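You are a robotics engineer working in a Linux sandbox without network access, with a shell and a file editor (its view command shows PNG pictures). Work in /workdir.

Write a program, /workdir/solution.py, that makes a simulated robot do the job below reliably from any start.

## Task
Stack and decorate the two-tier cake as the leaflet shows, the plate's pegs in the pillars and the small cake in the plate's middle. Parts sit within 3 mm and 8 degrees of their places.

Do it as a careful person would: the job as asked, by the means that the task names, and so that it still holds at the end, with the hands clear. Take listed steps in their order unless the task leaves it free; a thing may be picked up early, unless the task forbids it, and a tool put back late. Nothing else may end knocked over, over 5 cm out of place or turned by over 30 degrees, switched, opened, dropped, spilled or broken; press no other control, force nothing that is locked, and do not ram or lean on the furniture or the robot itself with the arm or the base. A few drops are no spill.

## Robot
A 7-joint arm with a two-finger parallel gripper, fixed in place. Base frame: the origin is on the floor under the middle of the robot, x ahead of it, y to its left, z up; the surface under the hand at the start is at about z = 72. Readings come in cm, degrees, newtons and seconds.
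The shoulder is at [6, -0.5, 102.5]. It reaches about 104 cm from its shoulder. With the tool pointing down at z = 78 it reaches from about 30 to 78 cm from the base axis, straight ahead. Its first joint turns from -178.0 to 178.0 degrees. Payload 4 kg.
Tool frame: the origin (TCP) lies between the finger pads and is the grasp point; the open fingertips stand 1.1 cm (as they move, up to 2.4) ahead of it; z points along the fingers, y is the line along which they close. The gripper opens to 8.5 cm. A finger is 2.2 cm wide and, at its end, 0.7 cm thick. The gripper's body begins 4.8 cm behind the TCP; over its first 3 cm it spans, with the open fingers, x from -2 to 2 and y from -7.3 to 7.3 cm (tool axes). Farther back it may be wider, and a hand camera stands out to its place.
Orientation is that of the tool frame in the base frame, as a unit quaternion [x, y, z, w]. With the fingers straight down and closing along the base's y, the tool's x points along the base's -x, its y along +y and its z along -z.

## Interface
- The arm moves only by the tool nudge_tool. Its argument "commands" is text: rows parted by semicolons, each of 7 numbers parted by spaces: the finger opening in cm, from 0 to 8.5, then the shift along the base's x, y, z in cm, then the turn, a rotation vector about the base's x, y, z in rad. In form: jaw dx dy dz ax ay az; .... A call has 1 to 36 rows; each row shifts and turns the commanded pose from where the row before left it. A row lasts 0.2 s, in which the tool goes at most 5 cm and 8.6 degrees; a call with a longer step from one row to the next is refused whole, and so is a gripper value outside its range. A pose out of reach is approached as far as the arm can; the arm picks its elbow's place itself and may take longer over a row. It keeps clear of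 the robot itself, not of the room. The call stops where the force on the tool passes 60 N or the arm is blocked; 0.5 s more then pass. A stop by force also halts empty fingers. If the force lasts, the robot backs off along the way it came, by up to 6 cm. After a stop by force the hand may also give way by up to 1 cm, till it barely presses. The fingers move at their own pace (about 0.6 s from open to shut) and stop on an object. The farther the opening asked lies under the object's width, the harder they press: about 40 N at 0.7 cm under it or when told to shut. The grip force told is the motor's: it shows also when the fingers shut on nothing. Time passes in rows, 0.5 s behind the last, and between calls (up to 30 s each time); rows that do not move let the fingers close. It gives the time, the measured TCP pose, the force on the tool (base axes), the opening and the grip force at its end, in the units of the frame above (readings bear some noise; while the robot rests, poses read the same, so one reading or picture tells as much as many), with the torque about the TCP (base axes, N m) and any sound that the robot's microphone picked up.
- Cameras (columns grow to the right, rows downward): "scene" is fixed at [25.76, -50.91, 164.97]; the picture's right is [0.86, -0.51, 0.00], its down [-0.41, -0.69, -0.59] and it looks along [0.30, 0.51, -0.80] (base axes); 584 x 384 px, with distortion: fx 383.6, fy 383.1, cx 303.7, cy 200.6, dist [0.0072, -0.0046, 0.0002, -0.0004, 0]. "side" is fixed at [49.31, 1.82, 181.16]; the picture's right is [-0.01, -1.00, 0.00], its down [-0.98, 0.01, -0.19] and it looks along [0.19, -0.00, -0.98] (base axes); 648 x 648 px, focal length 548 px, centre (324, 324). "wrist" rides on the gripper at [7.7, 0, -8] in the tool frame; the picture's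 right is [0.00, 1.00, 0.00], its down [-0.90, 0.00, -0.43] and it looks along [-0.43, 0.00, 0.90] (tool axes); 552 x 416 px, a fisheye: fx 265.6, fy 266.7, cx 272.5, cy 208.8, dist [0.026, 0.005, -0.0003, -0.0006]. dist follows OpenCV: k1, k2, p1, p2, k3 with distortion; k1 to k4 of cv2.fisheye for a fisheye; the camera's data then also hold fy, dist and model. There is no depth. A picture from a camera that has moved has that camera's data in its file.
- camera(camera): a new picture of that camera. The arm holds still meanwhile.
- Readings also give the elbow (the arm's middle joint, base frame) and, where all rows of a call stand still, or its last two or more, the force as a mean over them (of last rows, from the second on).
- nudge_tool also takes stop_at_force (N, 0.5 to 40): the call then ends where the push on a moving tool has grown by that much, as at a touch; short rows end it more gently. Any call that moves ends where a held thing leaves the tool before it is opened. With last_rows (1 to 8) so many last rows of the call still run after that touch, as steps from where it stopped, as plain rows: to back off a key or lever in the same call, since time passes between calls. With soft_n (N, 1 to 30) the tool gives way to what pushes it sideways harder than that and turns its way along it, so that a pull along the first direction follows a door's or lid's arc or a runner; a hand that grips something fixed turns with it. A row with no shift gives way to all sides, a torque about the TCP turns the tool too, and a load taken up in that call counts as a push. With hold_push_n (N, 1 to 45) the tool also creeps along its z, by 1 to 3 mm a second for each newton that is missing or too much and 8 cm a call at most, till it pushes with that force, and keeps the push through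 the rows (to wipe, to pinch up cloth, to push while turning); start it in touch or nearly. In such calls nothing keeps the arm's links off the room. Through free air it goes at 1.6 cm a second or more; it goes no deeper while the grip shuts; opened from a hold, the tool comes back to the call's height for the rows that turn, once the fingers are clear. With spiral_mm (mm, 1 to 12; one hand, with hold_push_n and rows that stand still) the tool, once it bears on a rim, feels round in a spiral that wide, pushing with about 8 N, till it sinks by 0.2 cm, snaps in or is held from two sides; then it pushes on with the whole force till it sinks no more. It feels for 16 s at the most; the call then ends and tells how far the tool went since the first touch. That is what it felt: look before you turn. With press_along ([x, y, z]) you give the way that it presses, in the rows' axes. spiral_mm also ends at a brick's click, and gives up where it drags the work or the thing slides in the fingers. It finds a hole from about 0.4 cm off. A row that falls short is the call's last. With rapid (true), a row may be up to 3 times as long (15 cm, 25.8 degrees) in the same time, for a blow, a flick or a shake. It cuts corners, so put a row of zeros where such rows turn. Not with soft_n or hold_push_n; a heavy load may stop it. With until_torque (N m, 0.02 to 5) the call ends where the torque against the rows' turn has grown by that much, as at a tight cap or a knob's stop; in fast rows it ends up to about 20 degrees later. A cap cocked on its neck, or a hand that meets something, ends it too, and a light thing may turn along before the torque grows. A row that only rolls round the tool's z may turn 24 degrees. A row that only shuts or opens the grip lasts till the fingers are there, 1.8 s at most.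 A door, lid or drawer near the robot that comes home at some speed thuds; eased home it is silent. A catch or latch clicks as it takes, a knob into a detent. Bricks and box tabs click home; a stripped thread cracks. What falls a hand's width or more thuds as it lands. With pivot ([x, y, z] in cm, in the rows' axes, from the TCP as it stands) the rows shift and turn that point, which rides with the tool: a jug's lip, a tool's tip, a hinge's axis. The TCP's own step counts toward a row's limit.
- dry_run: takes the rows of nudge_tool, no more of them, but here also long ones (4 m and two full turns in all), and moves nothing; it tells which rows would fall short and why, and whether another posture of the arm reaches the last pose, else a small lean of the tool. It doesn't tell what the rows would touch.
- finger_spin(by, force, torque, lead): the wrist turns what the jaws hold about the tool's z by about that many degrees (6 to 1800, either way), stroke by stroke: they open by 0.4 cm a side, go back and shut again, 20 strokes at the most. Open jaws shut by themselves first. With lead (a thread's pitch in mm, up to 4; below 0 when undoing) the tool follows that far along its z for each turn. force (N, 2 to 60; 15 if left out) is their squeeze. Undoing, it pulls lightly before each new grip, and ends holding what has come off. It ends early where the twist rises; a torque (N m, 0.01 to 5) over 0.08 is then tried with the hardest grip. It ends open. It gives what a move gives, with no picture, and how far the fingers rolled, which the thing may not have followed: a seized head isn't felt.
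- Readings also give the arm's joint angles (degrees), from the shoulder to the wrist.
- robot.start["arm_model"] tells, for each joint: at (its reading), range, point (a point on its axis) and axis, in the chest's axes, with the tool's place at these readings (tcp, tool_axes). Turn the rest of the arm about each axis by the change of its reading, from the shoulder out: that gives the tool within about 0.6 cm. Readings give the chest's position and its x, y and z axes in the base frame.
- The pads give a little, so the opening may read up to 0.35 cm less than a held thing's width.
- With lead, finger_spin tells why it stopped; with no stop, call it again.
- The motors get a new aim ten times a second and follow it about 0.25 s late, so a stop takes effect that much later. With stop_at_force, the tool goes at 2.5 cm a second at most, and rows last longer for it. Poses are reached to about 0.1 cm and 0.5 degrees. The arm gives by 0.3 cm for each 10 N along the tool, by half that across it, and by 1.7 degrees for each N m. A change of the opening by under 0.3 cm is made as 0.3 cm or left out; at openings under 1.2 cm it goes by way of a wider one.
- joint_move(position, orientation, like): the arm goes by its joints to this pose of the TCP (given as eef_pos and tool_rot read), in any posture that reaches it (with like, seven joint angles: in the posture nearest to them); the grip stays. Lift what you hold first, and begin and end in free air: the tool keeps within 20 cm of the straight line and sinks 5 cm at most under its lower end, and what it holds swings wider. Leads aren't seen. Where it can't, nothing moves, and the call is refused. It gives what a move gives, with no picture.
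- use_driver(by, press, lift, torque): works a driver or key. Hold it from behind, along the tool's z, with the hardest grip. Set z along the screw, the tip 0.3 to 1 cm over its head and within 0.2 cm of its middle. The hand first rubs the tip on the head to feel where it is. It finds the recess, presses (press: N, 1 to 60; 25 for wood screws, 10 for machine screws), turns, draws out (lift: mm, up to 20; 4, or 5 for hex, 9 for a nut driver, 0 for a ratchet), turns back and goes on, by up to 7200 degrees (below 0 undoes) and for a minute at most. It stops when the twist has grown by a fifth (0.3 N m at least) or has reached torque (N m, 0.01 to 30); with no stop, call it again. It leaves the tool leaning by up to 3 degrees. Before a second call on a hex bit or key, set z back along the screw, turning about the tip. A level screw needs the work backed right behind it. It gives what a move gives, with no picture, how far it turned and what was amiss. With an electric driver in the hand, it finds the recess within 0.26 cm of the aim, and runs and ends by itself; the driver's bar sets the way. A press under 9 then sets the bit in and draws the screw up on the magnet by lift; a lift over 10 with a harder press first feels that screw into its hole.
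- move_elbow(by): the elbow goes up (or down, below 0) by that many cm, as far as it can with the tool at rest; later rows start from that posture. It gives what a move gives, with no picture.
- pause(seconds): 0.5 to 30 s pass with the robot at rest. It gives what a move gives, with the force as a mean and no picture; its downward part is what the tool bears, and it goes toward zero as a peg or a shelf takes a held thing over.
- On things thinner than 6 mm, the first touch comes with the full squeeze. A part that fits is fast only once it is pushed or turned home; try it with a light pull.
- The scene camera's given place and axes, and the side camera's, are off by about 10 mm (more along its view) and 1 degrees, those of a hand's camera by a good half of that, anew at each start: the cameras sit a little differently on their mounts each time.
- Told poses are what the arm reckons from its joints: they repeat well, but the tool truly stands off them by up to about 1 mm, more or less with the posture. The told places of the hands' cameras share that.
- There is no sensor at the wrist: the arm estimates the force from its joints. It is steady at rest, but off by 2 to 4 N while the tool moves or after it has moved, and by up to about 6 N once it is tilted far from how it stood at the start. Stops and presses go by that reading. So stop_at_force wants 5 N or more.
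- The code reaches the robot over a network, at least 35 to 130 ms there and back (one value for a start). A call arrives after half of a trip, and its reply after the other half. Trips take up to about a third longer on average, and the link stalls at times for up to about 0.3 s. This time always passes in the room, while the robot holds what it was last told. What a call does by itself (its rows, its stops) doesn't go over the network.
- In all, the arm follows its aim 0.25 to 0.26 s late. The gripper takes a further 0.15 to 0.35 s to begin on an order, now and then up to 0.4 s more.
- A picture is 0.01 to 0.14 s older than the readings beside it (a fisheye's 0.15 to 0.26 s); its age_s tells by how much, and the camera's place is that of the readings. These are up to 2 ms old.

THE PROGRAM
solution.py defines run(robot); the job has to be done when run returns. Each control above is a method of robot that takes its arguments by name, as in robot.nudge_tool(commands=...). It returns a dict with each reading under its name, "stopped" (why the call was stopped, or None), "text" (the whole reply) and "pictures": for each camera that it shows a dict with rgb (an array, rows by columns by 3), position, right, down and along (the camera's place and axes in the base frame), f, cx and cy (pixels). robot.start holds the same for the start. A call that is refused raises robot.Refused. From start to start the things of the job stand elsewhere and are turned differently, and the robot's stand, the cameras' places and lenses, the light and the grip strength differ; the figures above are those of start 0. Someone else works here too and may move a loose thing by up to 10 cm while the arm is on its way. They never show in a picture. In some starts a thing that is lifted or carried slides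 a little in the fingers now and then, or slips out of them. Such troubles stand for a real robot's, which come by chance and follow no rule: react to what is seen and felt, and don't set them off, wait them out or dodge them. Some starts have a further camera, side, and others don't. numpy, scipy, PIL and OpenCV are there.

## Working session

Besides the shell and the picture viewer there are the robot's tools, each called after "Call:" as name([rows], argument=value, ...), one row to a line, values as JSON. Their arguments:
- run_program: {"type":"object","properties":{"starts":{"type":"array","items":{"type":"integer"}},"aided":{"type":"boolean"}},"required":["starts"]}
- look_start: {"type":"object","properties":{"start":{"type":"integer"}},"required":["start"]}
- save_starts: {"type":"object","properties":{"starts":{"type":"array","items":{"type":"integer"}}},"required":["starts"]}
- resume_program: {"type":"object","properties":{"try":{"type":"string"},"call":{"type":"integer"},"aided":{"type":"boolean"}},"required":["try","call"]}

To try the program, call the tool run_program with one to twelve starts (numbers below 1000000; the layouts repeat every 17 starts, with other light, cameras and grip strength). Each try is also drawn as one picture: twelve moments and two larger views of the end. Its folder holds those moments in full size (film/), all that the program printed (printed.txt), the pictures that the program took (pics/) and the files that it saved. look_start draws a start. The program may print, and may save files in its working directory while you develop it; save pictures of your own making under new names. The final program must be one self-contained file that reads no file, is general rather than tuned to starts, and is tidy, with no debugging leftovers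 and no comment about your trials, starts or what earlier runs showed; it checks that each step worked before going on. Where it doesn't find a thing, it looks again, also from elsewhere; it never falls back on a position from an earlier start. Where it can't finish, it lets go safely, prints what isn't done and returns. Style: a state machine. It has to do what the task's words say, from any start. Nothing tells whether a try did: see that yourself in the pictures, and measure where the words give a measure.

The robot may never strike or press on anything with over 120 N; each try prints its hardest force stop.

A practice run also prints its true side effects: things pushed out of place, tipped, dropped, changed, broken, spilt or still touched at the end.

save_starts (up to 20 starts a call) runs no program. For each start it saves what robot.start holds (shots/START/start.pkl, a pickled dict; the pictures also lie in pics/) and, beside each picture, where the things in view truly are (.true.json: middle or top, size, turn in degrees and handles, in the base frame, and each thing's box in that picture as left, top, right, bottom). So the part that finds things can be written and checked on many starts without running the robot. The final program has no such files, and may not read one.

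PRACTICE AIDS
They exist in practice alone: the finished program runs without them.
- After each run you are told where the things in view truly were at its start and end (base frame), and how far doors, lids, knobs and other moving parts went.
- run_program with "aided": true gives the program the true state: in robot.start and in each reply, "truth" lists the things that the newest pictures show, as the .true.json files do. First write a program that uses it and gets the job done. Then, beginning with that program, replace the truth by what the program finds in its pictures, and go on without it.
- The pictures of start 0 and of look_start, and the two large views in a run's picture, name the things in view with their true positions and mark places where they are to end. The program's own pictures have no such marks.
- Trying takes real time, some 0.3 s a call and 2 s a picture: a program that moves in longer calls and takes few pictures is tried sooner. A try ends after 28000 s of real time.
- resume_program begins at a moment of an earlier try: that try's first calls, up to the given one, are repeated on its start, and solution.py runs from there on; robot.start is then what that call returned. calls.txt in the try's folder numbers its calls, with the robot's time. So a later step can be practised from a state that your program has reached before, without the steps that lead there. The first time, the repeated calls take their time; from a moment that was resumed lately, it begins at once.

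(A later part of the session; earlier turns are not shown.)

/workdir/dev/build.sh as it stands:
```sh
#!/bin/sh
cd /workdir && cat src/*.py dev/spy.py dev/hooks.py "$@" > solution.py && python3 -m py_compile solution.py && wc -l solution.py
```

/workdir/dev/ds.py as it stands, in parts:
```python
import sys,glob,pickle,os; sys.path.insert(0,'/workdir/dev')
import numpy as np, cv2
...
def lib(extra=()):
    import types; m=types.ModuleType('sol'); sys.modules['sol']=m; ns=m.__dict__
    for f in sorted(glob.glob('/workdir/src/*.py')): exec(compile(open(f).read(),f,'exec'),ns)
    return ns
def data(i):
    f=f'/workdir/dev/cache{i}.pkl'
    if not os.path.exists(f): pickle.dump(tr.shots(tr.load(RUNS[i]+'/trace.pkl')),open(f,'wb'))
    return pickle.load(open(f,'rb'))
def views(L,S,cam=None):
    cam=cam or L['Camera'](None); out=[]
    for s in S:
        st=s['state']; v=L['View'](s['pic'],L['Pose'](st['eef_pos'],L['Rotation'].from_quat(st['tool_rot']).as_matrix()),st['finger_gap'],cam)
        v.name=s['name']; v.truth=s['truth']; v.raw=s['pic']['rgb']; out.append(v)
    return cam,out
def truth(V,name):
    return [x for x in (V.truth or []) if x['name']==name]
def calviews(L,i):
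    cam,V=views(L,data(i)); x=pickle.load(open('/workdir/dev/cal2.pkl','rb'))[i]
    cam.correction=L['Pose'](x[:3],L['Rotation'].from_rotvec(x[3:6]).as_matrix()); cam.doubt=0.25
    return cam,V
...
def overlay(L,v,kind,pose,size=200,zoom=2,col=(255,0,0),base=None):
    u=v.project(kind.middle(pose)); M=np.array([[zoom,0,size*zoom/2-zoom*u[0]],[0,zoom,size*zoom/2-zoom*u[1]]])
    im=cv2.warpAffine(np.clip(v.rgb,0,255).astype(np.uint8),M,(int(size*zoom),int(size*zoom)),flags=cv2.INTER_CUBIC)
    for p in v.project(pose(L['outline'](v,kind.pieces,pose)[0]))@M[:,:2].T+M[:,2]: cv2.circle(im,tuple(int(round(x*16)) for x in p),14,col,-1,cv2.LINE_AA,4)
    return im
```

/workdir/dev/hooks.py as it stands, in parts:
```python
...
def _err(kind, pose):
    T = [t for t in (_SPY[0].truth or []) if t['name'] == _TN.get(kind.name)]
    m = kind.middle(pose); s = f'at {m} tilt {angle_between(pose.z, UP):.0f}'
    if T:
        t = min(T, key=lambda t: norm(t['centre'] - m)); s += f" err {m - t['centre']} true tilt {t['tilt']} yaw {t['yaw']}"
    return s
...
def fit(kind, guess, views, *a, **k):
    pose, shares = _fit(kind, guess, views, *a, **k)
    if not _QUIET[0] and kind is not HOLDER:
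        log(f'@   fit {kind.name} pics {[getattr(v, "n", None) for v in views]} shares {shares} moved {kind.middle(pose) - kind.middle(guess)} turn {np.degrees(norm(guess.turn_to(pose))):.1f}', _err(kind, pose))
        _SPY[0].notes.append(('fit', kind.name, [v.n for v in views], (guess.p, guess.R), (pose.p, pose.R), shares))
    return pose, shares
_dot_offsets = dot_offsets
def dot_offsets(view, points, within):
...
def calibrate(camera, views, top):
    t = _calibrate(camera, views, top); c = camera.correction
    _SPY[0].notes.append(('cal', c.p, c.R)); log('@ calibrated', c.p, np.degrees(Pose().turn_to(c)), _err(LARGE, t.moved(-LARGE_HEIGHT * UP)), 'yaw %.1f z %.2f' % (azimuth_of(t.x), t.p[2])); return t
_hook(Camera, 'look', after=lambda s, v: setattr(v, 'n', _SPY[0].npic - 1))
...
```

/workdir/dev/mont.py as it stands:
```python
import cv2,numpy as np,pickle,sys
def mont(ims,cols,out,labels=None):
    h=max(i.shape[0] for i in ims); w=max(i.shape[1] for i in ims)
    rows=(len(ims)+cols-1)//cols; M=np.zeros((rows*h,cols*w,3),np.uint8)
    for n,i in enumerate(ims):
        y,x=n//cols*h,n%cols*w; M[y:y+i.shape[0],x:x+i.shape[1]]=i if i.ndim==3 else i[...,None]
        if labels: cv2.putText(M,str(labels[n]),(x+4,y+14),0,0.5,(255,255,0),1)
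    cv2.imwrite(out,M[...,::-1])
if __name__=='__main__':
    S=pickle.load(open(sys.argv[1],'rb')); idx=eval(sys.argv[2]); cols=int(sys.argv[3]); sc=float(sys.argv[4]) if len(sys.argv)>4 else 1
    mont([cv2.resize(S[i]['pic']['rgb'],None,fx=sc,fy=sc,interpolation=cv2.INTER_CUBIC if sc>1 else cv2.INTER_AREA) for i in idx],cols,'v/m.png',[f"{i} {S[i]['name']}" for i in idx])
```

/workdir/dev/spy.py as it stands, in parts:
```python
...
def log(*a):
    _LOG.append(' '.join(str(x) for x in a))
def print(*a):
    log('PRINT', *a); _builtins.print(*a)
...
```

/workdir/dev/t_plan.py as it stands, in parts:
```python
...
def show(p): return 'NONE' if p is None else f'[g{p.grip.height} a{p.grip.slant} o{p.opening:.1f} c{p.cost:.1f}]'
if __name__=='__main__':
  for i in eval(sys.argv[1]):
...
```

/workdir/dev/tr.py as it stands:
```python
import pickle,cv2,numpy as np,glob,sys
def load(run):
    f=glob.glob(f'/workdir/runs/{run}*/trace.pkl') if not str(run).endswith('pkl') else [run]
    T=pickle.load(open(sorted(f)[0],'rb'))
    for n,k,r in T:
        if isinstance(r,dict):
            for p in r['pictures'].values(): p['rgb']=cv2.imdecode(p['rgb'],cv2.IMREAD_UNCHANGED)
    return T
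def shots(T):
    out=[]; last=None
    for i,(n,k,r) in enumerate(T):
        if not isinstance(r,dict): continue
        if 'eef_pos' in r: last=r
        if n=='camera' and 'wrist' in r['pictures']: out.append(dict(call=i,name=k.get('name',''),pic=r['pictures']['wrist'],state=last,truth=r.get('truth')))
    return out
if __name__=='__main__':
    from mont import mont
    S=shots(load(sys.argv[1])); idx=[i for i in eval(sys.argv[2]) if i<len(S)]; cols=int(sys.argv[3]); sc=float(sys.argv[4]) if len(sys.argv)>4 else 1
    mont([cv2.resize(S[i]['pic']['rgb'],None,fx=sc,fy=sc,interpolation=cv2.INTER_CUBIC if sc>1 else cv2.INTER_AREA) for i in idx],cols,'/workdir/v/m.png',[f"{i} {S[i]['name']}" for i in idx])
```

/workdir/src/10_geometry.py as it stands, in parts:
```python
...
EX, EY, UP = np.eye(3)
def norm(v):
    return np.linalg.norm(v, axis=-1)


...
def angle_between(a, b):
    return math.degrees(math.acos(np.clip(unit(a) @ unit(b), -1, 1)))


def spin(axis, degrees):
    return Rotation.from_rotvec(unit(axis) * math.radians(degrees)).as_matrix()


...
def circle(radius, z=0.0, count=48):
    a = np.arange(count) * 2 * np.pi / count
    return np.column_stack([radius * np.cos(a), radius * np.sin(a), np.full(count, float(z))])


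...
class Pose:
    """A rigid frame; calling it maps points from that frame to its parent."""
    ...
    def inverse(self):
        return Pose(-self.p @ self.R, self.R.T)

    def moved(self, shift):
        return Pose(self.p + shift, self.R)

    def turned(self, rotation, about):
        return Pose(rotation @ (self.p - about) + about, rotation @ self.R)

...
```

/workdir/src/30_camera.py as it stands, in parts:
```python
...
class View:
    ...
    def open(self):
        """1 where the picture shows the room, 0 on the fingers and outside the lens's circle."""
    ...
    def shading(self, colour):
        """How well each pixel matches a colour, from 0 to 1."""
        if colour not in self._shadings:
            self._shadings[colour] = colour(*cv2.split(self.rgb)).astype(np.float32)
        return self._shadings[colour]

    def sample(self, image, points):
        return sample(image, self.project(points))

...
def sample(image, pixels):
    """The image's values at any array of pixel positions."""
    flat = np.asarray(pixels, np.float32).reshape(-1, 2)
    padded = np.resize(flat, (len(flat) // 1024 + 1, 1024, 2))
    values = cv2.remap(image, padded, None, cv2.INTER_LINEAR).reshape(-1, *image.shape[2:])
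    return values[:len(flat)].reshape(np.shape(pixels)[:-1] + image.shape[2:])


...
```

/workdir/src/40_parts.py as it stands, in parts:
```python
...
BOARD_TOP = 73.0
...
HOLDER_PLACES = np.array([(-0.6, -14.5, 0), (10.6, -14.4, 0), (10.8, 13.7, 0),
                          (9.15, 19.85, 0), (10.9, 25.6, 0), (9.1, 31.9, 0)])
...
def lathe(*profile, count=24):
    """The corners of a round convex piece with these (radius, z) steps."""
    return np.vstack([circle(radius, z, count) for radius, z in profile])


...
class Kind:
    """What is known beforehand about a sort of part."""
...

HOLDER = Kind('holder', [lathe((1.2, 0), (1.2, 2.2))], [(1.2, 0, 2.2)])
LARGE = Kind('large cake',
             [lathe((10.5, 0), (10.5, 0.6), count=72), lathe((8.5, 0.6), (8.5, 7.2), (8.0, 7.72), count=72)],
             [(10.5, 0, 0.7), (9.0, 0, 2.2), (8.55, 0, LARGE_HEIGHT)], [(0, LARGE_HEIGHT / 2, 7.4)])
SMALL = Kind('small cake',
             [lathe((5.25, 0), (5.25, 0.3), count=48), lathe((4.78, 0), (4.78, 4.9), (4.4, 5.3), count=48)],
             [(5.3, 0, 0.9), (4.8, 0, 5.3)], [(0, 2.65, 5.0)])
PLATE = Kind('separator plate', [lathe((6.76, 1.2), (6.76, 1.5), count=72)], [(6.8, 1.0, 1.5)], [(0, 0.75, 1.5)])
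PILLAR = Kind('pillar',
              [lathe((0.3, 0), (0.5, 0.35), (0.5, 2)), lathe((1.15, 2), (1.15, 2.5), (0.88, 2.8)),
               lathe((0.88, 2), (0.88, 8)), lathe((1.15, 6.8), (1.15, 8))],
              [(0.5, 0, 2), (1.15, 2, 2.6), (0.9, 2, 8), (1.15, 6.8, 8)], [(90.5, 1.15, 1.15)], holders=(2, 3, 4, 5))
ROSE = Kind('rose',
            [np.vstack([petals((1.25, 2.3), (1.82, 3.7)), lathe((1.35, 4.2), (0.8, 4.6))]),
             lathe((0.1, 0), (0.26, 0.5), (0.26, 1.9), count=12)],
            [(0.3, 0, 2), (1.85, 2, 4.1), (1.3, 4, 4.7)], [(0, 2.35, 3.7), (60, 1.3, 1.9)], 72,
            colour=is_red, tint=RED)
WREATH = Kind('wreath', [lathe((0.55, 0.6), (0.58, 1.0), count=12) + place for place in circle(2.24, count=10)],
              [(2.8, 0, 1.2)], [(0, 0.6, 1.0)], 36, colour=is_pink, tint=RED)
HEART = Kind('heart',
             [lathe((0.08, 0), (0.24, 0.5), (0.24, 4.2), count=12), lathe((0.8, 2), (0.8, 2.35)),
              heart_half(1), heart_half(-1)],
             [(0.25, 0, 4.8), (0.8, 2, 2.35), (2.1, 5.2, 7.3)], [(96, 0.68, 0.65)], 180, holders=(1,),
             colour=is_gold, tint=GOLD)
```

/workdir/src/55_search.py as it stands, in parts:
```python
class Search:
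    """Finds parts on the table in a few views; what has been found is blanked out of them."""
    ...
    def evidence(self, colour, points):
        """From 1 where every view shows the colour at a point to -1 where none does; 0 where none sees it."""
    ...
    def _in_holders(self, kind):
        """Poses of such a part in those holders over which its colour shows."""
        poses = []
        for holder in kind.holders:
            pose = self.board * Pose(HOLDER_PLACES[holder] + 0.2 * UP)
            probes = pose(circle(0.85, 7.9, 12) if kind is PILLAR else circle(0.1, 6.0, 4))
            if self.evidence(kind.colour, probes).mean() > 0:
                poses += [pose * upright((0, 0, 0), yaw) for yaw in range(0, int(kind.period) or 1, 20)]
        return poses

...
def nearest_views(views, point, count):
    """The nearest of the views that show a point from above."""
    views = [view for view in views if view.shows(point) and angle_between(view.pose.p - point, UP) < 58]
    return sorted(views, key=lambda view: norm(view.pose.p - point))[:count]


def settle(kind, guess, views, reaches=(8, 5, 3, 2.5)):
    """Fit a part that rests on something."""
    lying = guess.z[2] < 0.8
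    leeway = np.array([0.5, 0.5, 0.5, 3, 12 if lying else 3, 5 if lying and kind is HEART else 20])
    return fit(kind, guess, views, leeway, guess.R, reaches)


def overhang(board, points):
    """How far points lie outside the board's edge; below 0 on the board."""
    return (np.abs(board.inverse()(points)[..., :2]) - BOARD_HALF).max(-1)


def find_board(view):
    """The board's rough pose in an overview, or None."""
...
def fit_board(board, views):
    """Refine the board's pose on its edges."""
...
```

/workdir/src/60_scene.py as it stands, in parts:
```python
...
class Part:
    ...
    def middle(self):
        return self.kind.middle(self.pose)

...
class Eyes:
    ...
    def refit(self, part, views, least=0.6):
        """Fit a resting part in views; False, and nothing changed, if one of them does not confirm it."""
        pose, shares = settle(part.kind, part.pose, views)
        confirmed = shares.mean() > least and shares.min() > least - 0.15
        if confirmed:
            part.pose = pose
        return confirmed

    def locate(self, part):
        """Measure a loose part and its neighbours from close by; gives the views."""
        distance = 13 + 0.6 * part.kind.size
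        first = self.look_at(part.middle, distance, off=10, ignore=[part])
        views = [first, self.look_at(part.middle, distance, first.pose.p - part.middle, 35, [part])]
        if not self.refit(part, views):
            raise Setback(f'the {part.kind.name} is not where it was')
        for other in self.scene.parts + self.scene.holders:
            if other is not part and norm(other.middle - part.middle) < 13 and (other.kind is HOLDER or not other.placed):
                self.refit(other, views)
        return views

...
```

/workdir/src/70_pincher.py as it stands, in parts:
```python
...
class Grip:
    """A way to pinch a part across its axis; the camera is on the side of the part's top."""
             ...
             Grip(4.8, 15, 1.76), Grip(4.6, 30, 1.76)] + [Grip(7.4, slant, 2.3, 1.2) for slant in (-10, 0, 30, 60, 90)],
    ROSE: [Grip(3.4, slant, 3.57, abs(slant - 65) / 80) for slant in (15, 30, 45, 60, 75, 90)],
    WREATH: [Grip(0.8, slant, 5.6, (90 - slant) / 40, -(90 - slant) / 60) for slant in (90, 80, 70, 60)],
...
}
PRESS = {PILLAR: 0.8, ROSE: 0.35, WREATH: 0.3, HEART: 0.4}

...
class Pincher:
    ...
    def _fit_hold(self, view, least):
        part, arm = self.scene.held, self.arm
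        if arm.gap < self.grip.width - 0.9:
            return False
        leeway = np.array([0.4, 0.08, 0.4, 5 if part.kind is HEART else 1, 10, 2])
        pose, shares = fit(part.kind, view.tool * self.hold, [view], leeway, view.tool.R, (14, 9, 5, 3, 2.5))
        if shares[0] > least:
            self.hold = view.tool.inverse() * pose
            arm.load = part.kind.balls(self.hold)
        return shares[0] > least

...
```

View /workdir/v/m.png

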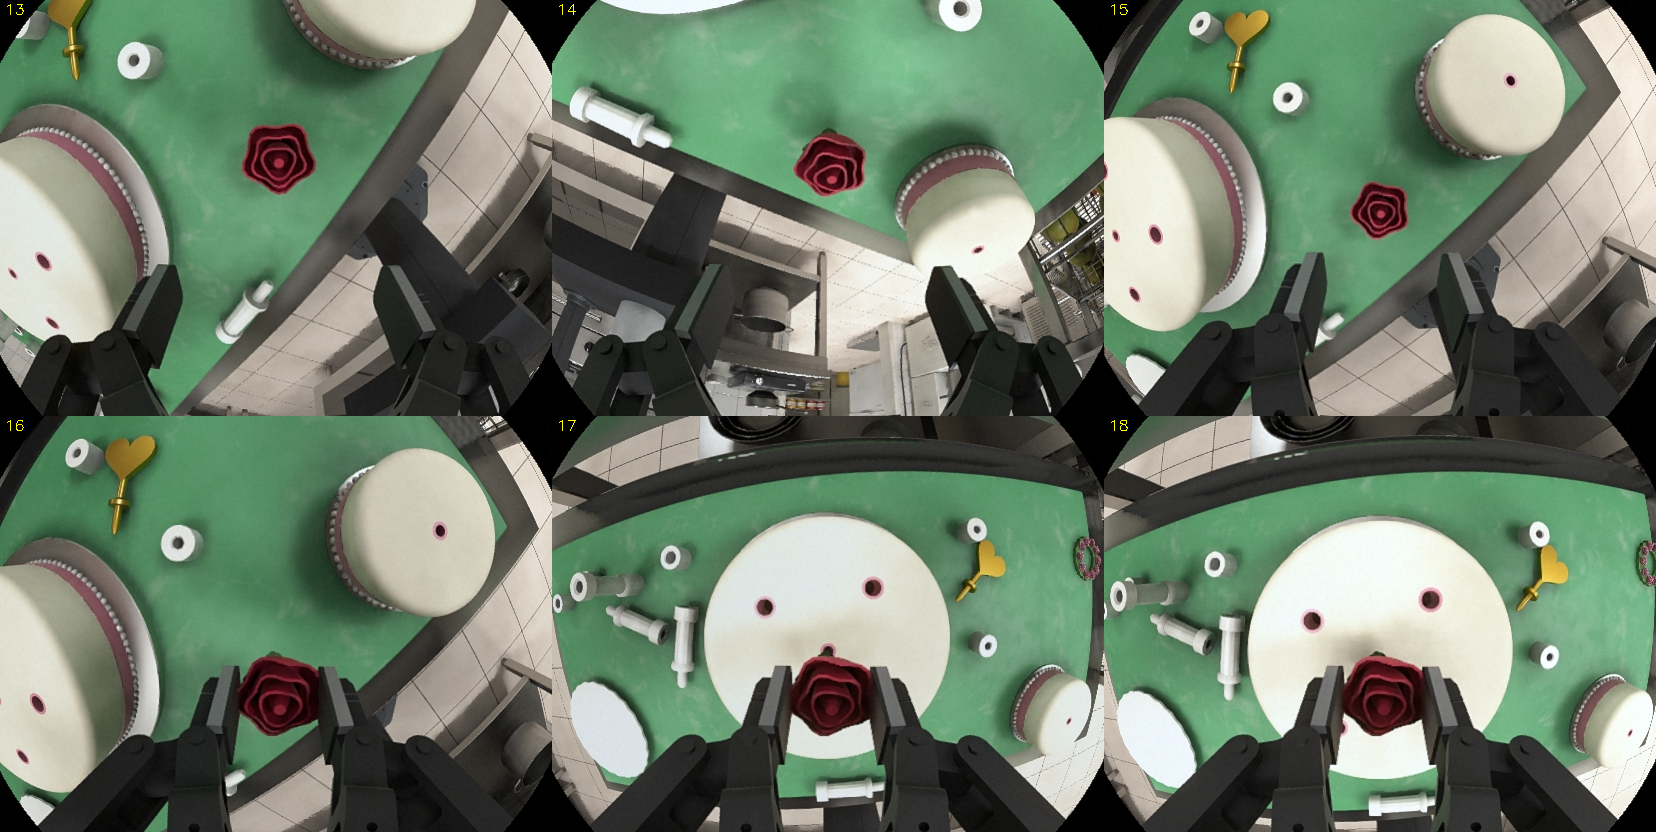

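```bash
cd /workdir && cat > dev/rp.py <<'E'
import sys,time; sys.path.insert(0,'/workdir/dev')
from ds import *
L=lib(); globals().update({k:v for k,v in L.items() if not k.startswith('__')})
KINDS={k.name:k for k in (PILLAR,HEART,ROSE,WREATH,SMALL,PLATE,LARGE,HOLDER)}
def replay(run):
    d=sorted(glob.glob(f'/workdir/runs/{run}'))[0]
    cam,V=views(L,tr.shots(tr.load(d+'/trace.pkl'))); N=pickle.load(open(d+'/notes.pkl','rb'))
    for n in N:
        if n[0]=='cal': cam.correction=Pose(n[1],n[2]); cam.doubt=0.25
    for i,v in enumerate(V): v.n=i
    return V,N
def fits(run,which,size=220,zoom=2,cols=4,guess=False):
    V,N=replay(run); ims=[]; lab=[]
    for n in N:
        if n[0]=='fit':
            for k,sh in zip(n[2],n[5]):
                if which(n[1],k):
                    ims.append(overlay(L,V[k],KINDS[n[1]],Pose(*n[3 if guess else 4]),size,zoom,(0,0,255) if n[1] in('rose','wreath') else (255,0,0))); lab.append(f'{k} {n[1]} {sh:.2f}')
    mont(ims,cols,'/workdir/v/m.png',lab)
if __name__=='__main__':
    fits(sys.argv[1],eval('lambda name,k:'+sys.argv[2]),*[eval(a) for a in sys.argv[3:]])
E
cat > dev/t1.py <<'E'
from rp import *
V,N=replay('026_start4'); W=V[1:7]; b=fit_board(find_board(V[0]),W); S=Search(W,b)
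G=S._in_holders(PILLAR); print([g.p for g in G]); ims=[]
for h in (2,3,4,5):
    pose=b*Pose(HOLDER_PLACES[h]+.2*UP); print(h,S.evidence(is_pale,pose(circle(.85,7.9,12))).mean())
g=b*Pose(HOLDER_PLACES[3]+.2*UP); vs=nearest_views(W,PILLAR.middle(g),3); p,sh=settle(PILLAR,g,vs); print(sh,PILLAR.middle(p),p.z)
mont([overlay(L,v,PILLAR,p,120,3) for v in vs]+[cv2.resize(v.raw,(480,360)) for v in W],3,'v/m.png')
E
python3 dev/t1.py
```

```text
[array([71.23, 21.88, 73.2 ])]
2 -1.0
3 0.16864182
4 -0.824466
5 -1.0
[0.97 0.78 0.79] [71.57 21.51 77.27] [ 0.   -0.01  1.  ]
```

View /workdir/v/m.png

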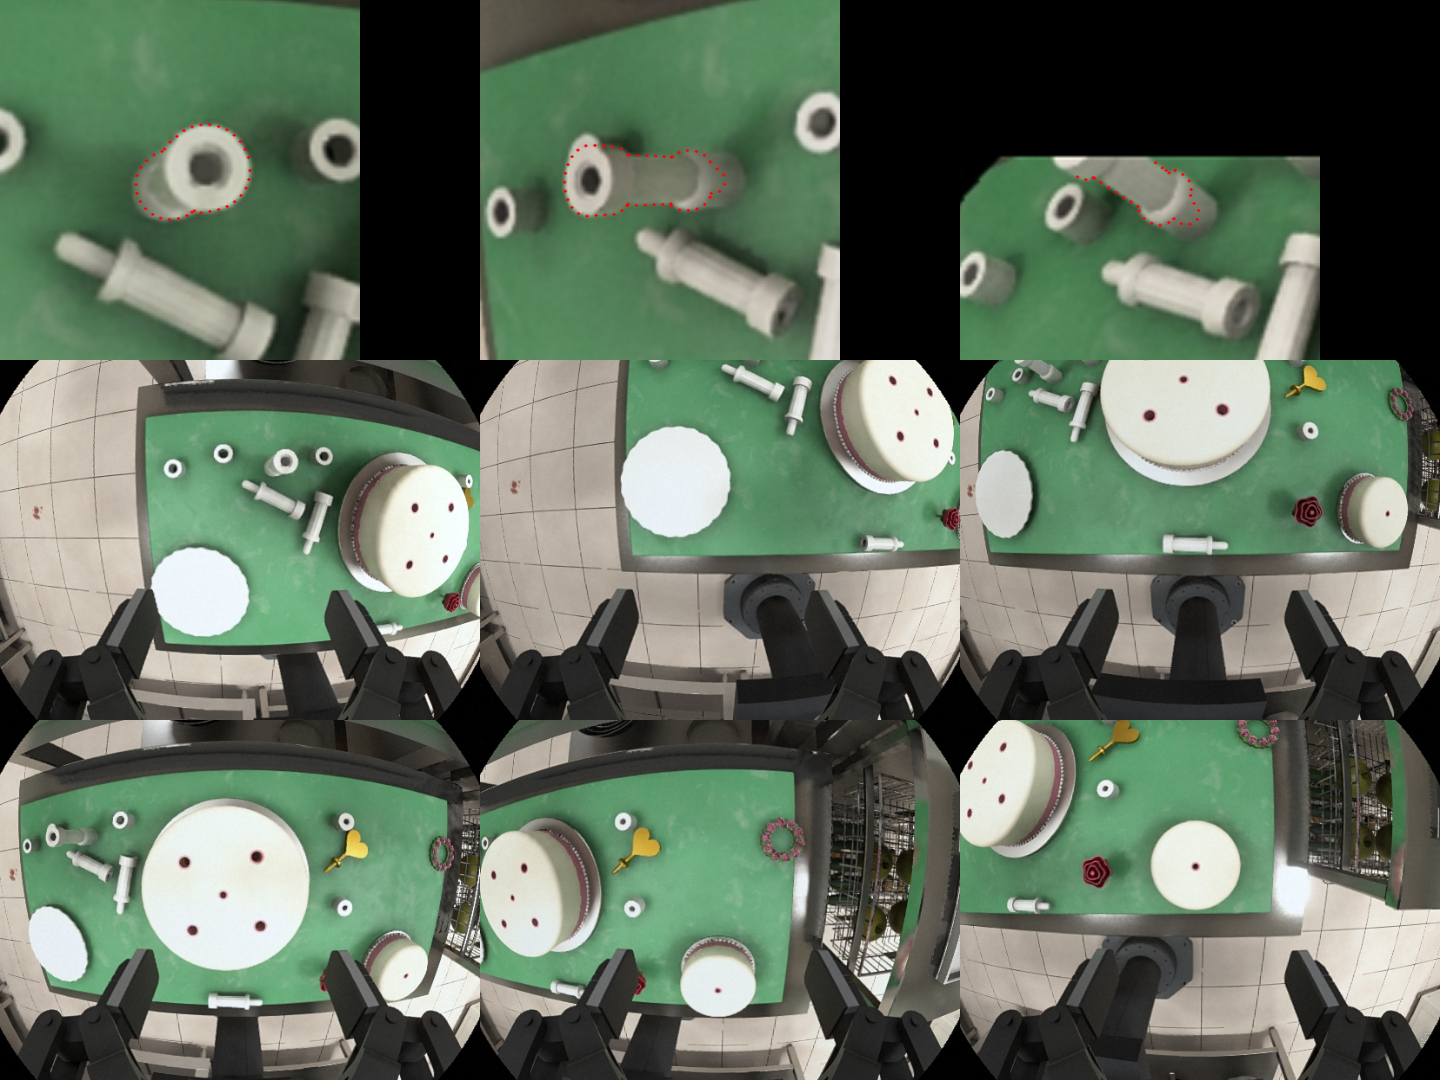

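```bash
cd /workdir && cat > dev/t1.py <<'E'
from rp import *
A=[]
for i in range(17):
    cam,V=calviews(L,i); W=[v for v in V if v.name=='survey']; b=fit_board(find_board(V[0]),W); row=[]
    for h in HOLDER_PLACES:
        g=b*Pose(h); vs=nearest_views(V,g.p,4); p,sh=fit(HOLDER,g,vs,np.array([.5,.5,.01,.01,.01,.01]))
        row.append(b.inverse()(p.p)[:2]-h[:2] if sh.mean()>.6 else [np.nan]*2)
    A.append(row); print(i,np.array(row).ravel())
A=np.array(A); print(np.nanmedian(A,0)+HOLDER_PLACES[:,:2])
E
python3 dev/t1.py
```

```text
0 [  nan   nan  0.03 -0.14   nan   nan   nan   nan   nan   nan   nan   nan]
1 [nan nan nan nan nan nan nan nan nan nan nan nan]
2 [nan nan nan nan nan nan nan nan nan nan nan nan]
3 [nan nan nan nan nan nan nan nan nan nan nan nan]
4 [nan nan nan nan nan nan nan nan nan nan nan nan]
5 [nan nan nan nan nan nan nan nan nan nan nan nan]
6 [  nan   nan -0.03 -0.1    nan   nan   nan   nan   nan   nan   nan   nan]
7 [nan nan nan nan nan nan nan nan nan nan nan nan]
8 [nan nan nan nan nan nan nan nan nan nan nan nan]
9 [nan nan nan nan nan nan nan nan nan nan nan nan]
10 [nan nan nan nan nan nan nan nan nan nan nan nan]
11 [  nan   nan -0.2  -0.19   nan   nan   nan   nan   nan   nan   nan   nan]
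12 [nan nan nan nan nan nan nan nan nan nan nan nan]
13 [nan nan nan nan nan nan nan nan nan nan nan nan]
14 [nan nan nan nan nan nan nan nan nan nan nan nan]
15 [nan nan nan nan nan nan nan nan nan nan nan nan]
16 [nan nan nan nan nan nan nan nan nan nan nan nan]
[[   nan    nan]
 [ 10.57 -14.54]
 [   nan    nan]
 [   nan    nan]
 [   nan    nan]
 [   nan    nan]]/workdir/dev/t1.py:9: RuntimeWarning: All-NaN slice encountered
  A=np.array(A); print(np.nanmedian(A,0)+HOLDER_PLACES[:,:2])
```

```bash
cd /workdir && cat > dev/t1.py <<'E'
from rp import *
A=[]; ims=[]
K=Kind('h',[lathe((1.2,2.15),(1.2,2.2))],[(1.2,0,2.2)],tint=np.array([.3,0,.3],np.float32))
for i in range(17):
    cam,V=calviews(L,i); W=[v for v in V if v.name=='survey']; b=fit_board(find_board(V[0]),W); row=[]; zs=[]
    for h in HOLDER_PLACES:
        g=b*Pose(h); vs=nearest_views(V,g.p,4); p,sh=fit(K,g,vs,np.array([.5,.5,.3,.01,.01,.01]))
        row.append(b.inverse()(p.p)[:2]-h[:2] if sh.mean()>.7 else [np.nan]*2); zs.append(p.p[2]-73)
        if i<3: ims.append(overlay(L,vs[0],K,p,80,3))
    A.append(row); print(i,np.array(row).ravel(),'%.2f'%np.median(zs))
A=np.array(A); print(np.nanmedian(A,0)+HOLDER_PLACES[:,:2]); mont(ims,6,'v/m.png')
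E
python3 dev/t1.py
```

```text
0 [  nan   nan  0.05 -0.19   nan   nan   nan   nan   nan   nan   nan   nan] -0.08
1 [nan nan nan nan nan nan nan nan nan nan nan nan] -0.18
2 [-0.09 -0.58   nan   nan   nan   nan   nan   nan   nan   nan  0.25 -0.4 ] 0.04
3 [  nan   nan   nan   nan  0.16 -0.23   nan   nan   nan   nan   nan   nan] -0.15
4 [nan nan nan nan nan nan nan nan nan nan nan nan] -0.02
5 [  nan   nan   nan   nan   nan   nan  0.23 -0.38  0.04 -0.11  0.36 -0.39] -0.03
6 [nan nan nan nan nan nan nan nan nan nan nan nan] -0.08
7 [  nan   nan   nan   nan  0.11 -0.41   nan   nan   nan   nan   nan   nan] -0.16
8 [nan nan nan nan nan nan nan nan nan nan nan nan] -0.11
9 [nan nan nan nan nan nan nan nan nan nan nan nan] -0.14
10 [  nan   nan  0.02 -0.13   nan   nan   nan   nan   nan   nan  0.29 -0.37] -0.12
11 [nan nan nan nan nan nan nan nan nan nan nan nan] -0.17
12 [nan nan nan nan nan nan nan nan nan nan nan nan] -0.13
13 [  nan   nan -0.31  0.17 -0.02 -0.26   nan   nan   nan   nan   nan   nan] -0.10
14 [nan nan nan nan nan nan nan nan nan nan nan nan] -0.05
15 [nan nan nan nan nan nan nan nan nan nan nan nan] -0.14
16 [nan nan nan nan nan nan nan nan nan nan nan nan] -0.09
[[ -0.69 -15.08]
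 [ 10.62 -14.53]
 [ 10.91  13.44]
 [  9.38  19.47]
 [ 10.94  25.49]
 [  9.39  31.51]]
```

View /workdir/v/m.png

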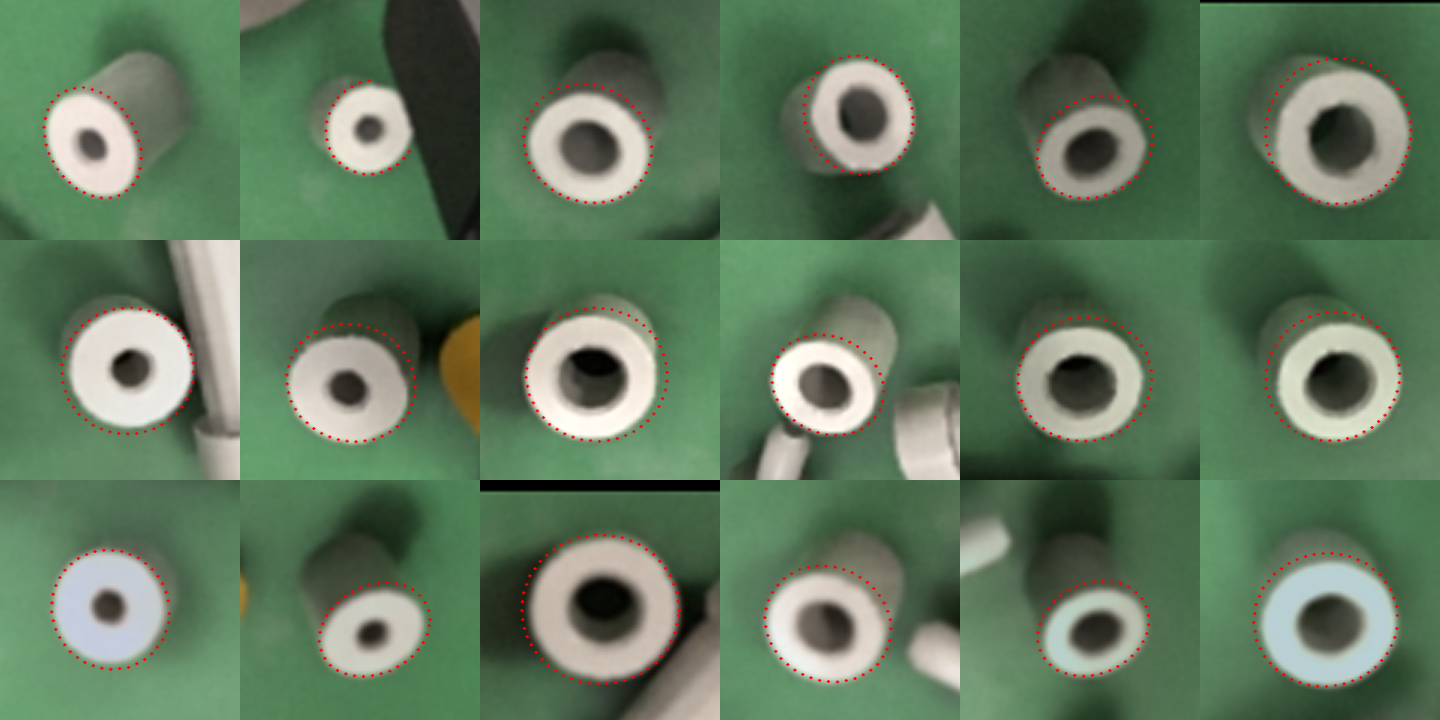

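```bash
cd /workdir && sed -i 's/lathe((1.2,2.15),(1.2,2.2))/lathe((1.1,2.18),(1.1,2.2))/' dev/t1.py && python3 dev/t1.py
```

```text
0 [ 0.17 -0.65 -0.05 -0.21  0.11 -0.27  0.23 -0.44 -0.05 -0.19  0.22 -0.48] 0.03
1 [ 0.02 -0.52 -0.21 -0.14  0.09 -0.23  0.23 -0.37 -0.02 -0.13  0.28 -0.44] 0.03
2 [-0.06 -0.5  -0.27 -0.1   0.02 -0.29  0.18 -0.42 -0.07 -0.17  0.24 -0.46] 0.13
3 [-0.12 -0.52 -0.32 -0.07  0.06 -0.12  0.21 -0.25 -0.03 -0.    0.28 -0.29] -0.04
4 [-0.14 -0.51 -0.34 -0.14  0.01 -0.25   nan   nan -0.05 -0.15  0.26 -0.45] 0.06
5 [-0.03 -0.52 -0.23 -0.11  0.07 -0.23  0.23 -0.39 -0.02 -0.13  0.26 -0.42] 0.03
6 [  nan   nan -0.1  -0.07  0.11 -0.18  0.24 -0.35 -0.02 -0.1   0.27 -0.41] 0.06
7 [-0.05 -0.51 -0.25 -0.11  0.01 -0.2   0.14 -0.33 -0.1  -0.09  0.19 -0.39] 0.05
8 [-0.1  -0.53 -0.3  -0.11  0.02 -0.24  0.17 -0.39 -0.07 -0.14  0.25 -0.43] 0.07
9 [-0.07 -0.48 -0.27 -0.07  0.05 -0.17  0.19 -0.31 -0.05 -0.07   nan   nan] 0.04
10 [ 0.14 -0.54 -0.08 -0.12  0.15 -0.19  0.28 -0.35  0.   -0.08   nan   nan] 0.05
11 [-0.02 -0.51 -0.22 -0.13  0.1  -0.23  0.27 -0.38  0.02 -0.11  0.33 -0.4 ] 0.04
12 [ 0.02 -0.56 -0.17 -0.15  0.08 -0.26   nan   nan -0.02 -0.14  0.27 -0.44] 0.04
13 [-0.1  -0.47 -0.31 -0.03  0.01 -0.18  0.16 -0.34   nan   nan  0.22 -0.35] 0.04
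14 [ 0.02 -0.48 -0.19 -0.09  0.13 -0.21  0.29 -0.36   nan   nan  0.33 -0.41] 0.03
15 [-0.1  -0.53 -0.29 -0.13  0.02 -0.2   0.17 -0.38 -0.08 -0.11  0.21 -0.42] 0.05
16 [-0.05 -0.52 -0.26 -0.13  0.08 -0.25  0.22 -0.39 -0.03 -0.15  0.27 -0.45] 0.07
[[ -0.65 -15.02]
 [ 10.35 -14.51]
 [ 10.87  13.47]
 [  9.37  19.48]
 [ 10.87  25.47]
 [  9.36  31.48]]
```

```bash
cd /workdir && python3 - <<'E'
s=open('src/40_parts.py').read()
a=s.index("HOLDER_PLACES"); b=s.index("LARGE_HEIGHT")
s=s[:a]+'''HOLDER_PLACES = np.array([(-0.65, -15, 0), (10.35, -14.5, 0), (10.87, 13.5, 0),
                          (9.37, 19.5, 0), (10.87, 25.5, 0), (9.37, 31.5, 0)])
'''+s[b:]
s=s.replace("HOLDER = Kind('holder', [lathe((1.2, 0), (1.2, 2.2))], [(1.2, 0, 2.2)])","HOLDER = Kind('holder', [lathe((1.15, 0), (1.15, 2.25))], [(1.15, 0, 2.25)])")
open('src/40_parts.py','w').write(s)

s=open('src/55_search.py').read()
s=s.replace('''            if self.evidence(kind.colour, probes).mean() > 0:
''','''            shown = [view.sample(view.shading(kind.colour), probes).mean() for view in nearest_views(self.views, probes[0], 3)]
            if shown and np.mean(shown) > 0.5:
''')
a=s.index("def settle("); b=s.index("def overhang(")
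s=s[:a]+'''def settle(kind, guess, views):
    """Fit a part that rests on something."""
    lying = guess.z[2] < 0.8
    leeway = np.array([0.5, 0.5, 0.5, 3, 12 if lying else 3, 5 if lying and kind is HEART else 20])
    return fit(kind, guess, views, leeway, guess.R)


def laid_flat(kind, pose, views):
    """The pose refitted as the part rests on the flat board, where the views agree to that."""
    middle, tilt = kind.middle(pose), angle_between(pose.z, UP)
    for rest, height, _ in kind.rests:
        if abs(tilt - rest) < 6 and abs(middle[2] - BOARD_TOP - height) < 0.45:
            flat = pose.turned(spin(np.cross(UP, pose.z), rest - tilt), middle).moved((BOARD_TOP + height - middle[2]) * UP)
            flat, shares = fit(kind, flat, views, np.array([0.3, 0.3, 0.001, 0.001, 0.001, 5]), reaches=(4, 2.5))
            if shares.mean() > fit(kind, pose, views, np.full(6, 0.001), reaches=(2.5,))[1].mean() - 0.12:
                return flat
    return pose


'''+s[b:]
open('src/55_search.py','w').write(s)

s=open('src/60_scene.py').read()
s=s.replace('''            part.pose = pose
        return confirmed''','''            part.pose = laid_flat(part.kind, pose, views)
        return confirmed''')
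s=s.replace('''        for other in self.scene.parts + self.scene.holders:
            if other is not part and norm(other.middle - part.middle) < 13 and (other.kind is HOLDER or not other.placed):''','''        for other in self.scene.parts:
            if other is not part and not other.placed and norm(other.middle - part.middle) < 11:''')
open('src/60_scene.py','w').write(s)

s=open('src/70_pincher.py').read()
s=s.replace("ROSE: [Grip(3.4, slant, 3.57, abs(slant - 65) / 80) for slant in (15, 30, 45, 60, 75, 90)]","ROSE: [Grip(3.4, slant, 3.57, abs(slant - 100) / 50) for slant in (15, 30, 50, 70, 90, 100, 110)]")
s=s.replace("ROSE: 0.35,","ROSE: 0.8,")
s=s.replace("leeway = np.array([0.4, 0.08, 0.4, 5 if part.kind is HEART else 1, 10, 2])","leeway = np.array([0.4, 0.08, 0.4, 5 if part.kind is HEART else 1, 10, 2])")
open('src/70_pincher.py','w').write(s)

s=open('dev/hooks.py').read()
s=s.replace("_dot_offsets = dot_offsets","""_laid_flat = laid_flat
def laid_flat(kind, pose, views):
    _QUIET[0] += 1; p = _laid_flat(kind, pose, views); _QUIET[0] -= 1; log('@     flat' if p is not pose else '@     NOT flat', _err(kind, p)); return p
_dot_offsets = dot_offsets""")
open('dev/hooks.py','w').write(s)
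E
dev/build.sh
cat > dev/lg.sh <<'E'
#!/bin/sh
# usage: lg.sh run [from-pattern] [lines]
sed -n "/${2:-calibrated}/,\$p" /workdir/runs/$1/log.txt | grep -v '^  #\|found\|^    \|^  File' | sed 's/np.float64//; s/the commanded pose.*//; s/true tilt/T/' | cut -c2-190 | head -${3:-200}
E
chmod +x dev/lg.sh
```

```text
1520 solution.py
```

Call:
run_program(starts=[3,4], aided=true)

```text
start 3: the program ran to its end; ended at 147 s after 99 calls; force stops 0; side effects: cake rose is still touched; picture: runs/027_start3/film.png
truly, at the start (base frame, cm): large iced cake middle [52.5, -7.5, 76.8], turned -90.0 degrees; cake pillar middle [54.0, 8.6, 74.1], turned 124.0 degrees; cake pillar middle [48.1, 26.2, 74.1], turned -73.0 degrees; cake pillar middle [59.2, 17.6, 74.1], turned 61.0 degrees; cake pillar middle [54.7, 24.0, 74.1], turned -147.0 degrees; sugar rose middle [59.6, -42.9, 75.3], turned -32.0 degrees; separator plate middle [41.3, 14.0, 73.7], turned -81.0 degrees; small iced cake middle [43.9, -30.3, 75.6], turned -41.0 degrees; sugar wreath middle [63.6, -30.2, 73.6], turned -69.0 degrees; heart topper middle [55.4, -24.4, 73.7], turned -14.0 degrees; green prep board middle [54.0, -7.5, 73.6], turned -90.0 degrees
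truly, at the end (base frame, cm): large iced cake middle [52.5, -7.5, 76.8], turned -90.0 degrees; cake pillar middle [54.0, 8.6, 74.1], turned 124.0 degrees; cake pillar middle [48.1, 26.2, 74.1], turned -73.0 degrees; cake pillar middle [59.2, 17.6, 74.1], turned 61.0 degrees; cake pillar middle [54.7, 24.0, 74.1], turned -147.0 degrees; sugar rose middle [52.2, -7.4, 84.2], turned -53.0 degrees; separator plate middle [41.3, 14.0, 73.7], turned -81.0 degrees; small iced cake middle [43.9, -30.3, 75.6], turned -41.0 degrees; sugar wreath middle [63.6, -30.2, 73.6], turned -69.0 degrees; heart topper middle [55.4, -24.4, 73.7], turned -14.0 degrees; green prep board middle [54.0, -7.5, 73.6], turned -90.0 degrees; two-tier cake leaflet middle [89.3, 2.0, 100.6], turned -91.0 degrees; pasta roller crank middle [85.3, -34.5, 92.8], turned to -0.0 degrees (shut 0.0, open 360.0); white prep board middle [56.0, -10.0, 43.7], turned -90.0 degrees
truly, parts that move: pasta roller crank turns from 0 (shut) to 360 (open) degrees: -0 at the start, -0 to -0 on the way, -0 at the end; pasta roller front roll turns from 0 (shut) to 360 (open) degrees: 0 at the start, 0 to 0 on the way, 0 at the end
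cent call last):
  File "solution.py", line 1468, in run
    _run(spy)
    ~~~~^^^^^
  File "solution.py", line 1431, in run
    Job(robot).run()
    ~~~~~~~~~~~~~~^^
  File "solution.py", line 1420, in run
    pincher.put(scene.large, turned_seats(scene.holes()[0] - SPIGOT * UP, range(0, 360, 15)))
    ~~~~~~~~~~~^^^^^^^^^^^^^^^^^^^^^^^^^^^^^^^^^^^^^^^^^^^^^^^^^^^^^^^^^^^^^^^^^^^^^^^^^^^^^^
  File "solution.py", line 1491, in g
    r = f(self, *a, **k)
  File "solution.py", line 1385, in put
    raise Setback(f'the {part.kind.name} does not go in')
<run_path>.Setback: the rose does not go in

start 4: the program ran to its end; ended at 137 s after 98 calls; force stops 0; side effects: cake rose is still touched; picture: runs/027_start4/film.png
truly, at the start (base frame, cm): large iced cake middle [64.9, 2.2, 76.8], turned 95.0 degrees; cake pillar middle [64.6, 15.9, 74.1], turned 74.0 degrees; cake pillar middle [67.9, 21.6, 74.1], turned -25.0 degrees; cake pillar middle [71.6, 21.5, 77.2], turned -89.0 degrees; cake pillar middle [47.2, 0.9, 74.1], turned 178.0 degrees; sugar rose middle [52.0, -12.4, 75.3], turned -89.0 degrees; separator plate middle [54.7, 31.0, 73.7], turned 114.0 degrees; small iced cake middle [52.6, -24.1, 75.6], turned 60.0 degrees; sugar wreath middle [70.8, -32.1, 73.6], turned 119.0 degrees; heart topper middle [68.9, -13.0, 73.7], turned 39.0 degrees; green prep board middle [62.4, 1.8, 73.6], turned -89.0 degrees
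truly, at the end (base frame, cm): large iced cake middle [64.9, 2.2, 76.8], turned 95.0 degrees; cake pillar middle [64.6, 15.9, 74.1], turned 74.0 degrees; cake pillar middle [67.9, 21.6, 74.1], turned -25.0 degrees; cake pillar middle [71.6, 21.5, 77.2], turned -89.0 degrees; cake pillar middle [47.2, 0.9, 74.1], turned 178.0 degrees; sugar rose middle [64.6, 2.0, 84.3], turned -67.0 degrees; separator plate middle [54.7, 31.0, 73.7], turned 114.0 degrees; small iced cake middle [52.6, -24.1, 75.6], turned 60.0 degrees; sugar wreath middle [70.8, -32.1, 73.6], turned 119.0 degrees; heart topper middle [68.9, -13.0, 73.7], turned 39.0 degrees; green prep board middle [62.4, 1.8, 73.6], turned -89.0 degrees; two-tier cake leaflet middle [98.0, 13.4, 100.6], turned -88.0 degrees; pasta roller crank middle [95.3, -24.5, 92.8], turned to -0.0 degrees (shut 0.0, open 360.0)
truly, parts that move: pasta roller crank turns from 0 (shut) to 360 (open) degrees: -0 at the start, -0 to -0 on the way, -0 at the end
cent call last):
  File "solution.py", line 1468, in run
    _run(spy)
    ~~~~^^^^^
  File "solution.py", line 1431, in run
    Job(robot).run()
    ~~~~~~~~~~~~~~^^
  File "solution.py", line 1420, in run
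    pincher.put(scene.large, turned_seats(scene.holes()[0] - SPIGOT * UP, range(0, 360, 15)))
    ~~~~~~~~~~~^^^^^^^^^^^^^^^^^^^^^^^^^^^^^^^^^^^^^^^^^^^^^^^^^^^^^^^^^^^^^^^^^^^^^^^^^^^^^^
  File "solution.py", line 1491, in g
    r = f(self, *a, **k)
  File "solution.py", line 1385, in put
    raise Setback(f'the {part.kind.name} does not go in')
<run_path>.Setback: the rose does not go in
```

```bash
cd /workdir && for r in 027_start3 027_start4; do dev/lg.sh $r "take rose"; done; grep -A22 'pinch True' runs/027_start3/log.txt | cut -c1-120; python3 - <<'E'
import sys; sys.path.insert(0,'/workdir/dev')
from rp import *
ims=[]
for r in ('027_start3','027_start4'):
    V,N=replay(r); n=[n for n in N if n[0]=='fit'][-1]; v=V[n[2][0]]; hold=v.tool.inverse()*Pose(*n[4]); h0=v.tool.inverse()*Pose(*n[3])
    ims.append(overlay(L,v,ROSE,v.tool*h0,140,3,(0,255,255)))
    for w in V[n[2][0]:]:
        ims.append(overlay(L,w,ROSE,w.tool*hold,140,3,(0,0,255))); print(w.n,truth(w,'sugar rose')[0]['centre'],truth(w,'sugar rose')[0]['tilt'],ROSE.middle(w.tool*hold))
mont(ims,4,'v/m.png')
E
```

```text
 take rose [ 59.54 -42.86  75.62]
   fit rose pics [13, 14] shares [0.77 0.81] moved [ 0.02 -0.08 -0.03] turn 1.6 at [ 59.56 -42.94  75.59] tilt 1 err [-0.04 -0.04  0.29] T 0 yaw -32.0
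     NOT flat at [ 59.56 -42.94  75.59] tilt 1 err [-0.04 -0.04  0.29] T 0 yaw -32.0
   plan rose [ 59.56 -42.94  75.59] True (3.4, 100, 5.07, (0.2))
   fit rose pics [13, 14, 15] shares [0.82 0.72 0.79] moved [ 0.   -0.02 -0.03] turn 1.6 at [ 59.56 -42.96  75.56] tilt 2 err [-0.04 -0.06  0.26] T 0 yaw -32.0
     NOT flat at [ 59.56 -42.96  75.56] tilt 2 err [-0.04 -0.06  0.26] T 0 yaw -32.0
   feel False off [-0.02 -0.08 -0.05] [0.3 2.2 0.6] None
   pinch True 3.59 21.9
   fit rose pics [16] shares [0.7] moved [0.17 0.14 0.11] turn 0.8 at [ 60.68 -31.31  79.64] tilt 3 err [ 0.18 -0.01  0.34] T 1 yaw -32.0
 put
   dots pic 17 z 80.7 [[0.01, -0.02], [-0.03, -0.02], -, -, [-0.02, -0.01]]
   feel True off [ 0.08 -0.06  1.83] [-0.4  2.4 -0.8] stopped in row 6: the force on the tool changed by as much as was asked; 
 SETBACK the rose does not go in
raceback (most recent call last):
run_path>.Setback: the rose does not go in

pu 12.549287869 calls 100 pics 19
 take rose [ 52.05 -12.4   75.55]
   fit rose pics [13, 14] shares [0.85 0.79] moved [-0.05 -0.01 -0.03] turn 3.3 at [ 52.   -12.41  75.52] tilt 3 err [ 0.   -0.01  0.22] T 0 yaw -89.0
     NOT flat at [ 52.   -12.41  75.52] tilt 3 err [ 0.   -0.01  0.22] T 0 yaw -89.0
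   plan rose [ 52.   -12.41  75.52] True (3.4, 100, 5.07, (0.05))
   fit rose pics [13, 14, 15] shares [0.85 0.82 0.81] moved [ 0.   -0.01  0.01] turn 0.6 at [ 52.01 -12.42  75.53] tilt 3 err [ 0.01 -0.02  0.23] T 0 yaw -89.0
     NOT flat at [ 52.01 -12.42  75.53] tilt 3 err [ 0.01 -0.02  0.23] T 0 yaw -89.0
   feel False off [-0.05  0.1  -0.  ] [-0.1 -0.2  2.4] None
   pinch True 3.46 18.9
   fit rose pics [16] shares [0.89] moved [ 0.26 -0.01  0.15] turn 3.0 at [ 62.92 -16.48  79.76] tilt 1 err [ 0.22 -0.08  0.36] T 1 yaw -89.0
 put
   dots pic 17 z 80.8 [[-0.01, -0.04], [-0.04, -0.04], -, -, [-0.03, -0.03]]
   feel True off [0.12 0.06 1.06] [0.2 1.6 0.4] stopped in row 10: the force on the tool changed by as much as was asked; 
 SETBACK the rose does not go in
raceback (most recent call last):
run_path>.Setback: the rose does not go in

pu 11.336989854 calls 99 pics 19
@   pinch True 3.59 21.9
  #80 nudge t=127.0 p=[59.75, -42.82, 81.09] gap=3.59/21.2 F=[0.9, 1.9, 1.4] 
  #81 nudge t=128.0 p=[59.77, -42.83, 84.12] gap=3.59/20.9 F=[-0.5, 2.8, 0.5] 
  #82 joint t=130.4 p=[60.62, -31.18, 82.05] gap=3.59/20.7 F=[-0.4, 1.8, 0.9] 
  #83 nudge t=131.2 p=[60.6, -31.2, 82.02] gap=3.59/21.6 F=[-0.4, 1.8, 1.0] 
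  #85 camera 16
@   fit rose pics [16] shares [0.7] moved [0.17 0.14 0.11] turn 0.8 at [ 60.68 -31.31  79.64] tilt 3 err [ 0.18 -0.01  0
@ put
  #86 joint t=133.9 p=[60.59, -31.17, 91.52] gap=3.59/21.0 F=[0.2, 3.9, 1.1] 
  #87 joint t=136.6 p=[52.72, -7.43, 91.54] gap=3.59/21.3 F=[-0.2, 2.1, 2.1] 
  #88 joint t=137.7 p=[52.73, -7.51, 87.47] gap=3.59/21.4 F=[-0.2, 2.0, 0.5] 
  #89 nudge t=138.4 p=[52.72, -7.5, 87.46] gap=3.59/21.6 F=[-0.8, 3.5, 0.6] 
  #91 camera 17
@   dots pic 17 z 80.7 [[0.01, -0.02], [-0.03, -0.02], -, -, [-0.02, -0.01]]
  #92 nudge t=140.4 p=[52.35, -7.54, 86.99] gap=3.59/21.0 F=[-0.6, 0.9, 0.0] 
  #93 nudge t=141.4 p=[52.31, -7.56, 85.96] gap=3.59/21.8 F=[-0.3, -0.7, -0.3] 
  #94 nudge t=142.2 p=[52.4, -7.48, 85.97] gap=3.59/20.8 F=[1.0, 1.0, -0.5] 
  #95 nudge t=143.0 p=[52.39, -7.69, 85.92] gap=3.59/20.3 F=[0.2, 4.6, -0.4] 
  #97 camera 18
  #98 nudge t=146.0 p=[52.46, -7.62, 85.4] gap=3.59/20.8 F=[-0.4, 2.4, -0.8] stopped in row 6: the force on the tool cha
@   feel True off [ 0.08 -0.06  1.83] [-0.4  2.4 -0.8] stopped in row 6: the force on the tool changed by as much as was
  #99 nudge t=147.1 p=[52.39, -7.53, 86.97] gap=3.59/20.8 F=[0.5, 2.7, -0.8] 
@ SETBACK the rose does not go in
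16 [60.5, -31.3, 79.3] 1 [ 60.68 -31.31  79.64]
17 [52.6, -7.4, 84.7] 2 [52.82 -7.51 85.08]
18 [52.3, -7.6, 83.2] 2 [52.5  -7.69 83.56]
16 [62.7, -16.4, 79.4] 1 [ 62.92 -16.48  79.76]
17 [65.1, 2.2, 84.9] 1 [65.37  2.22 85.18]
18 [64.6, 2.1, 83.3] 1 [64.88  2.18 83.63]
```

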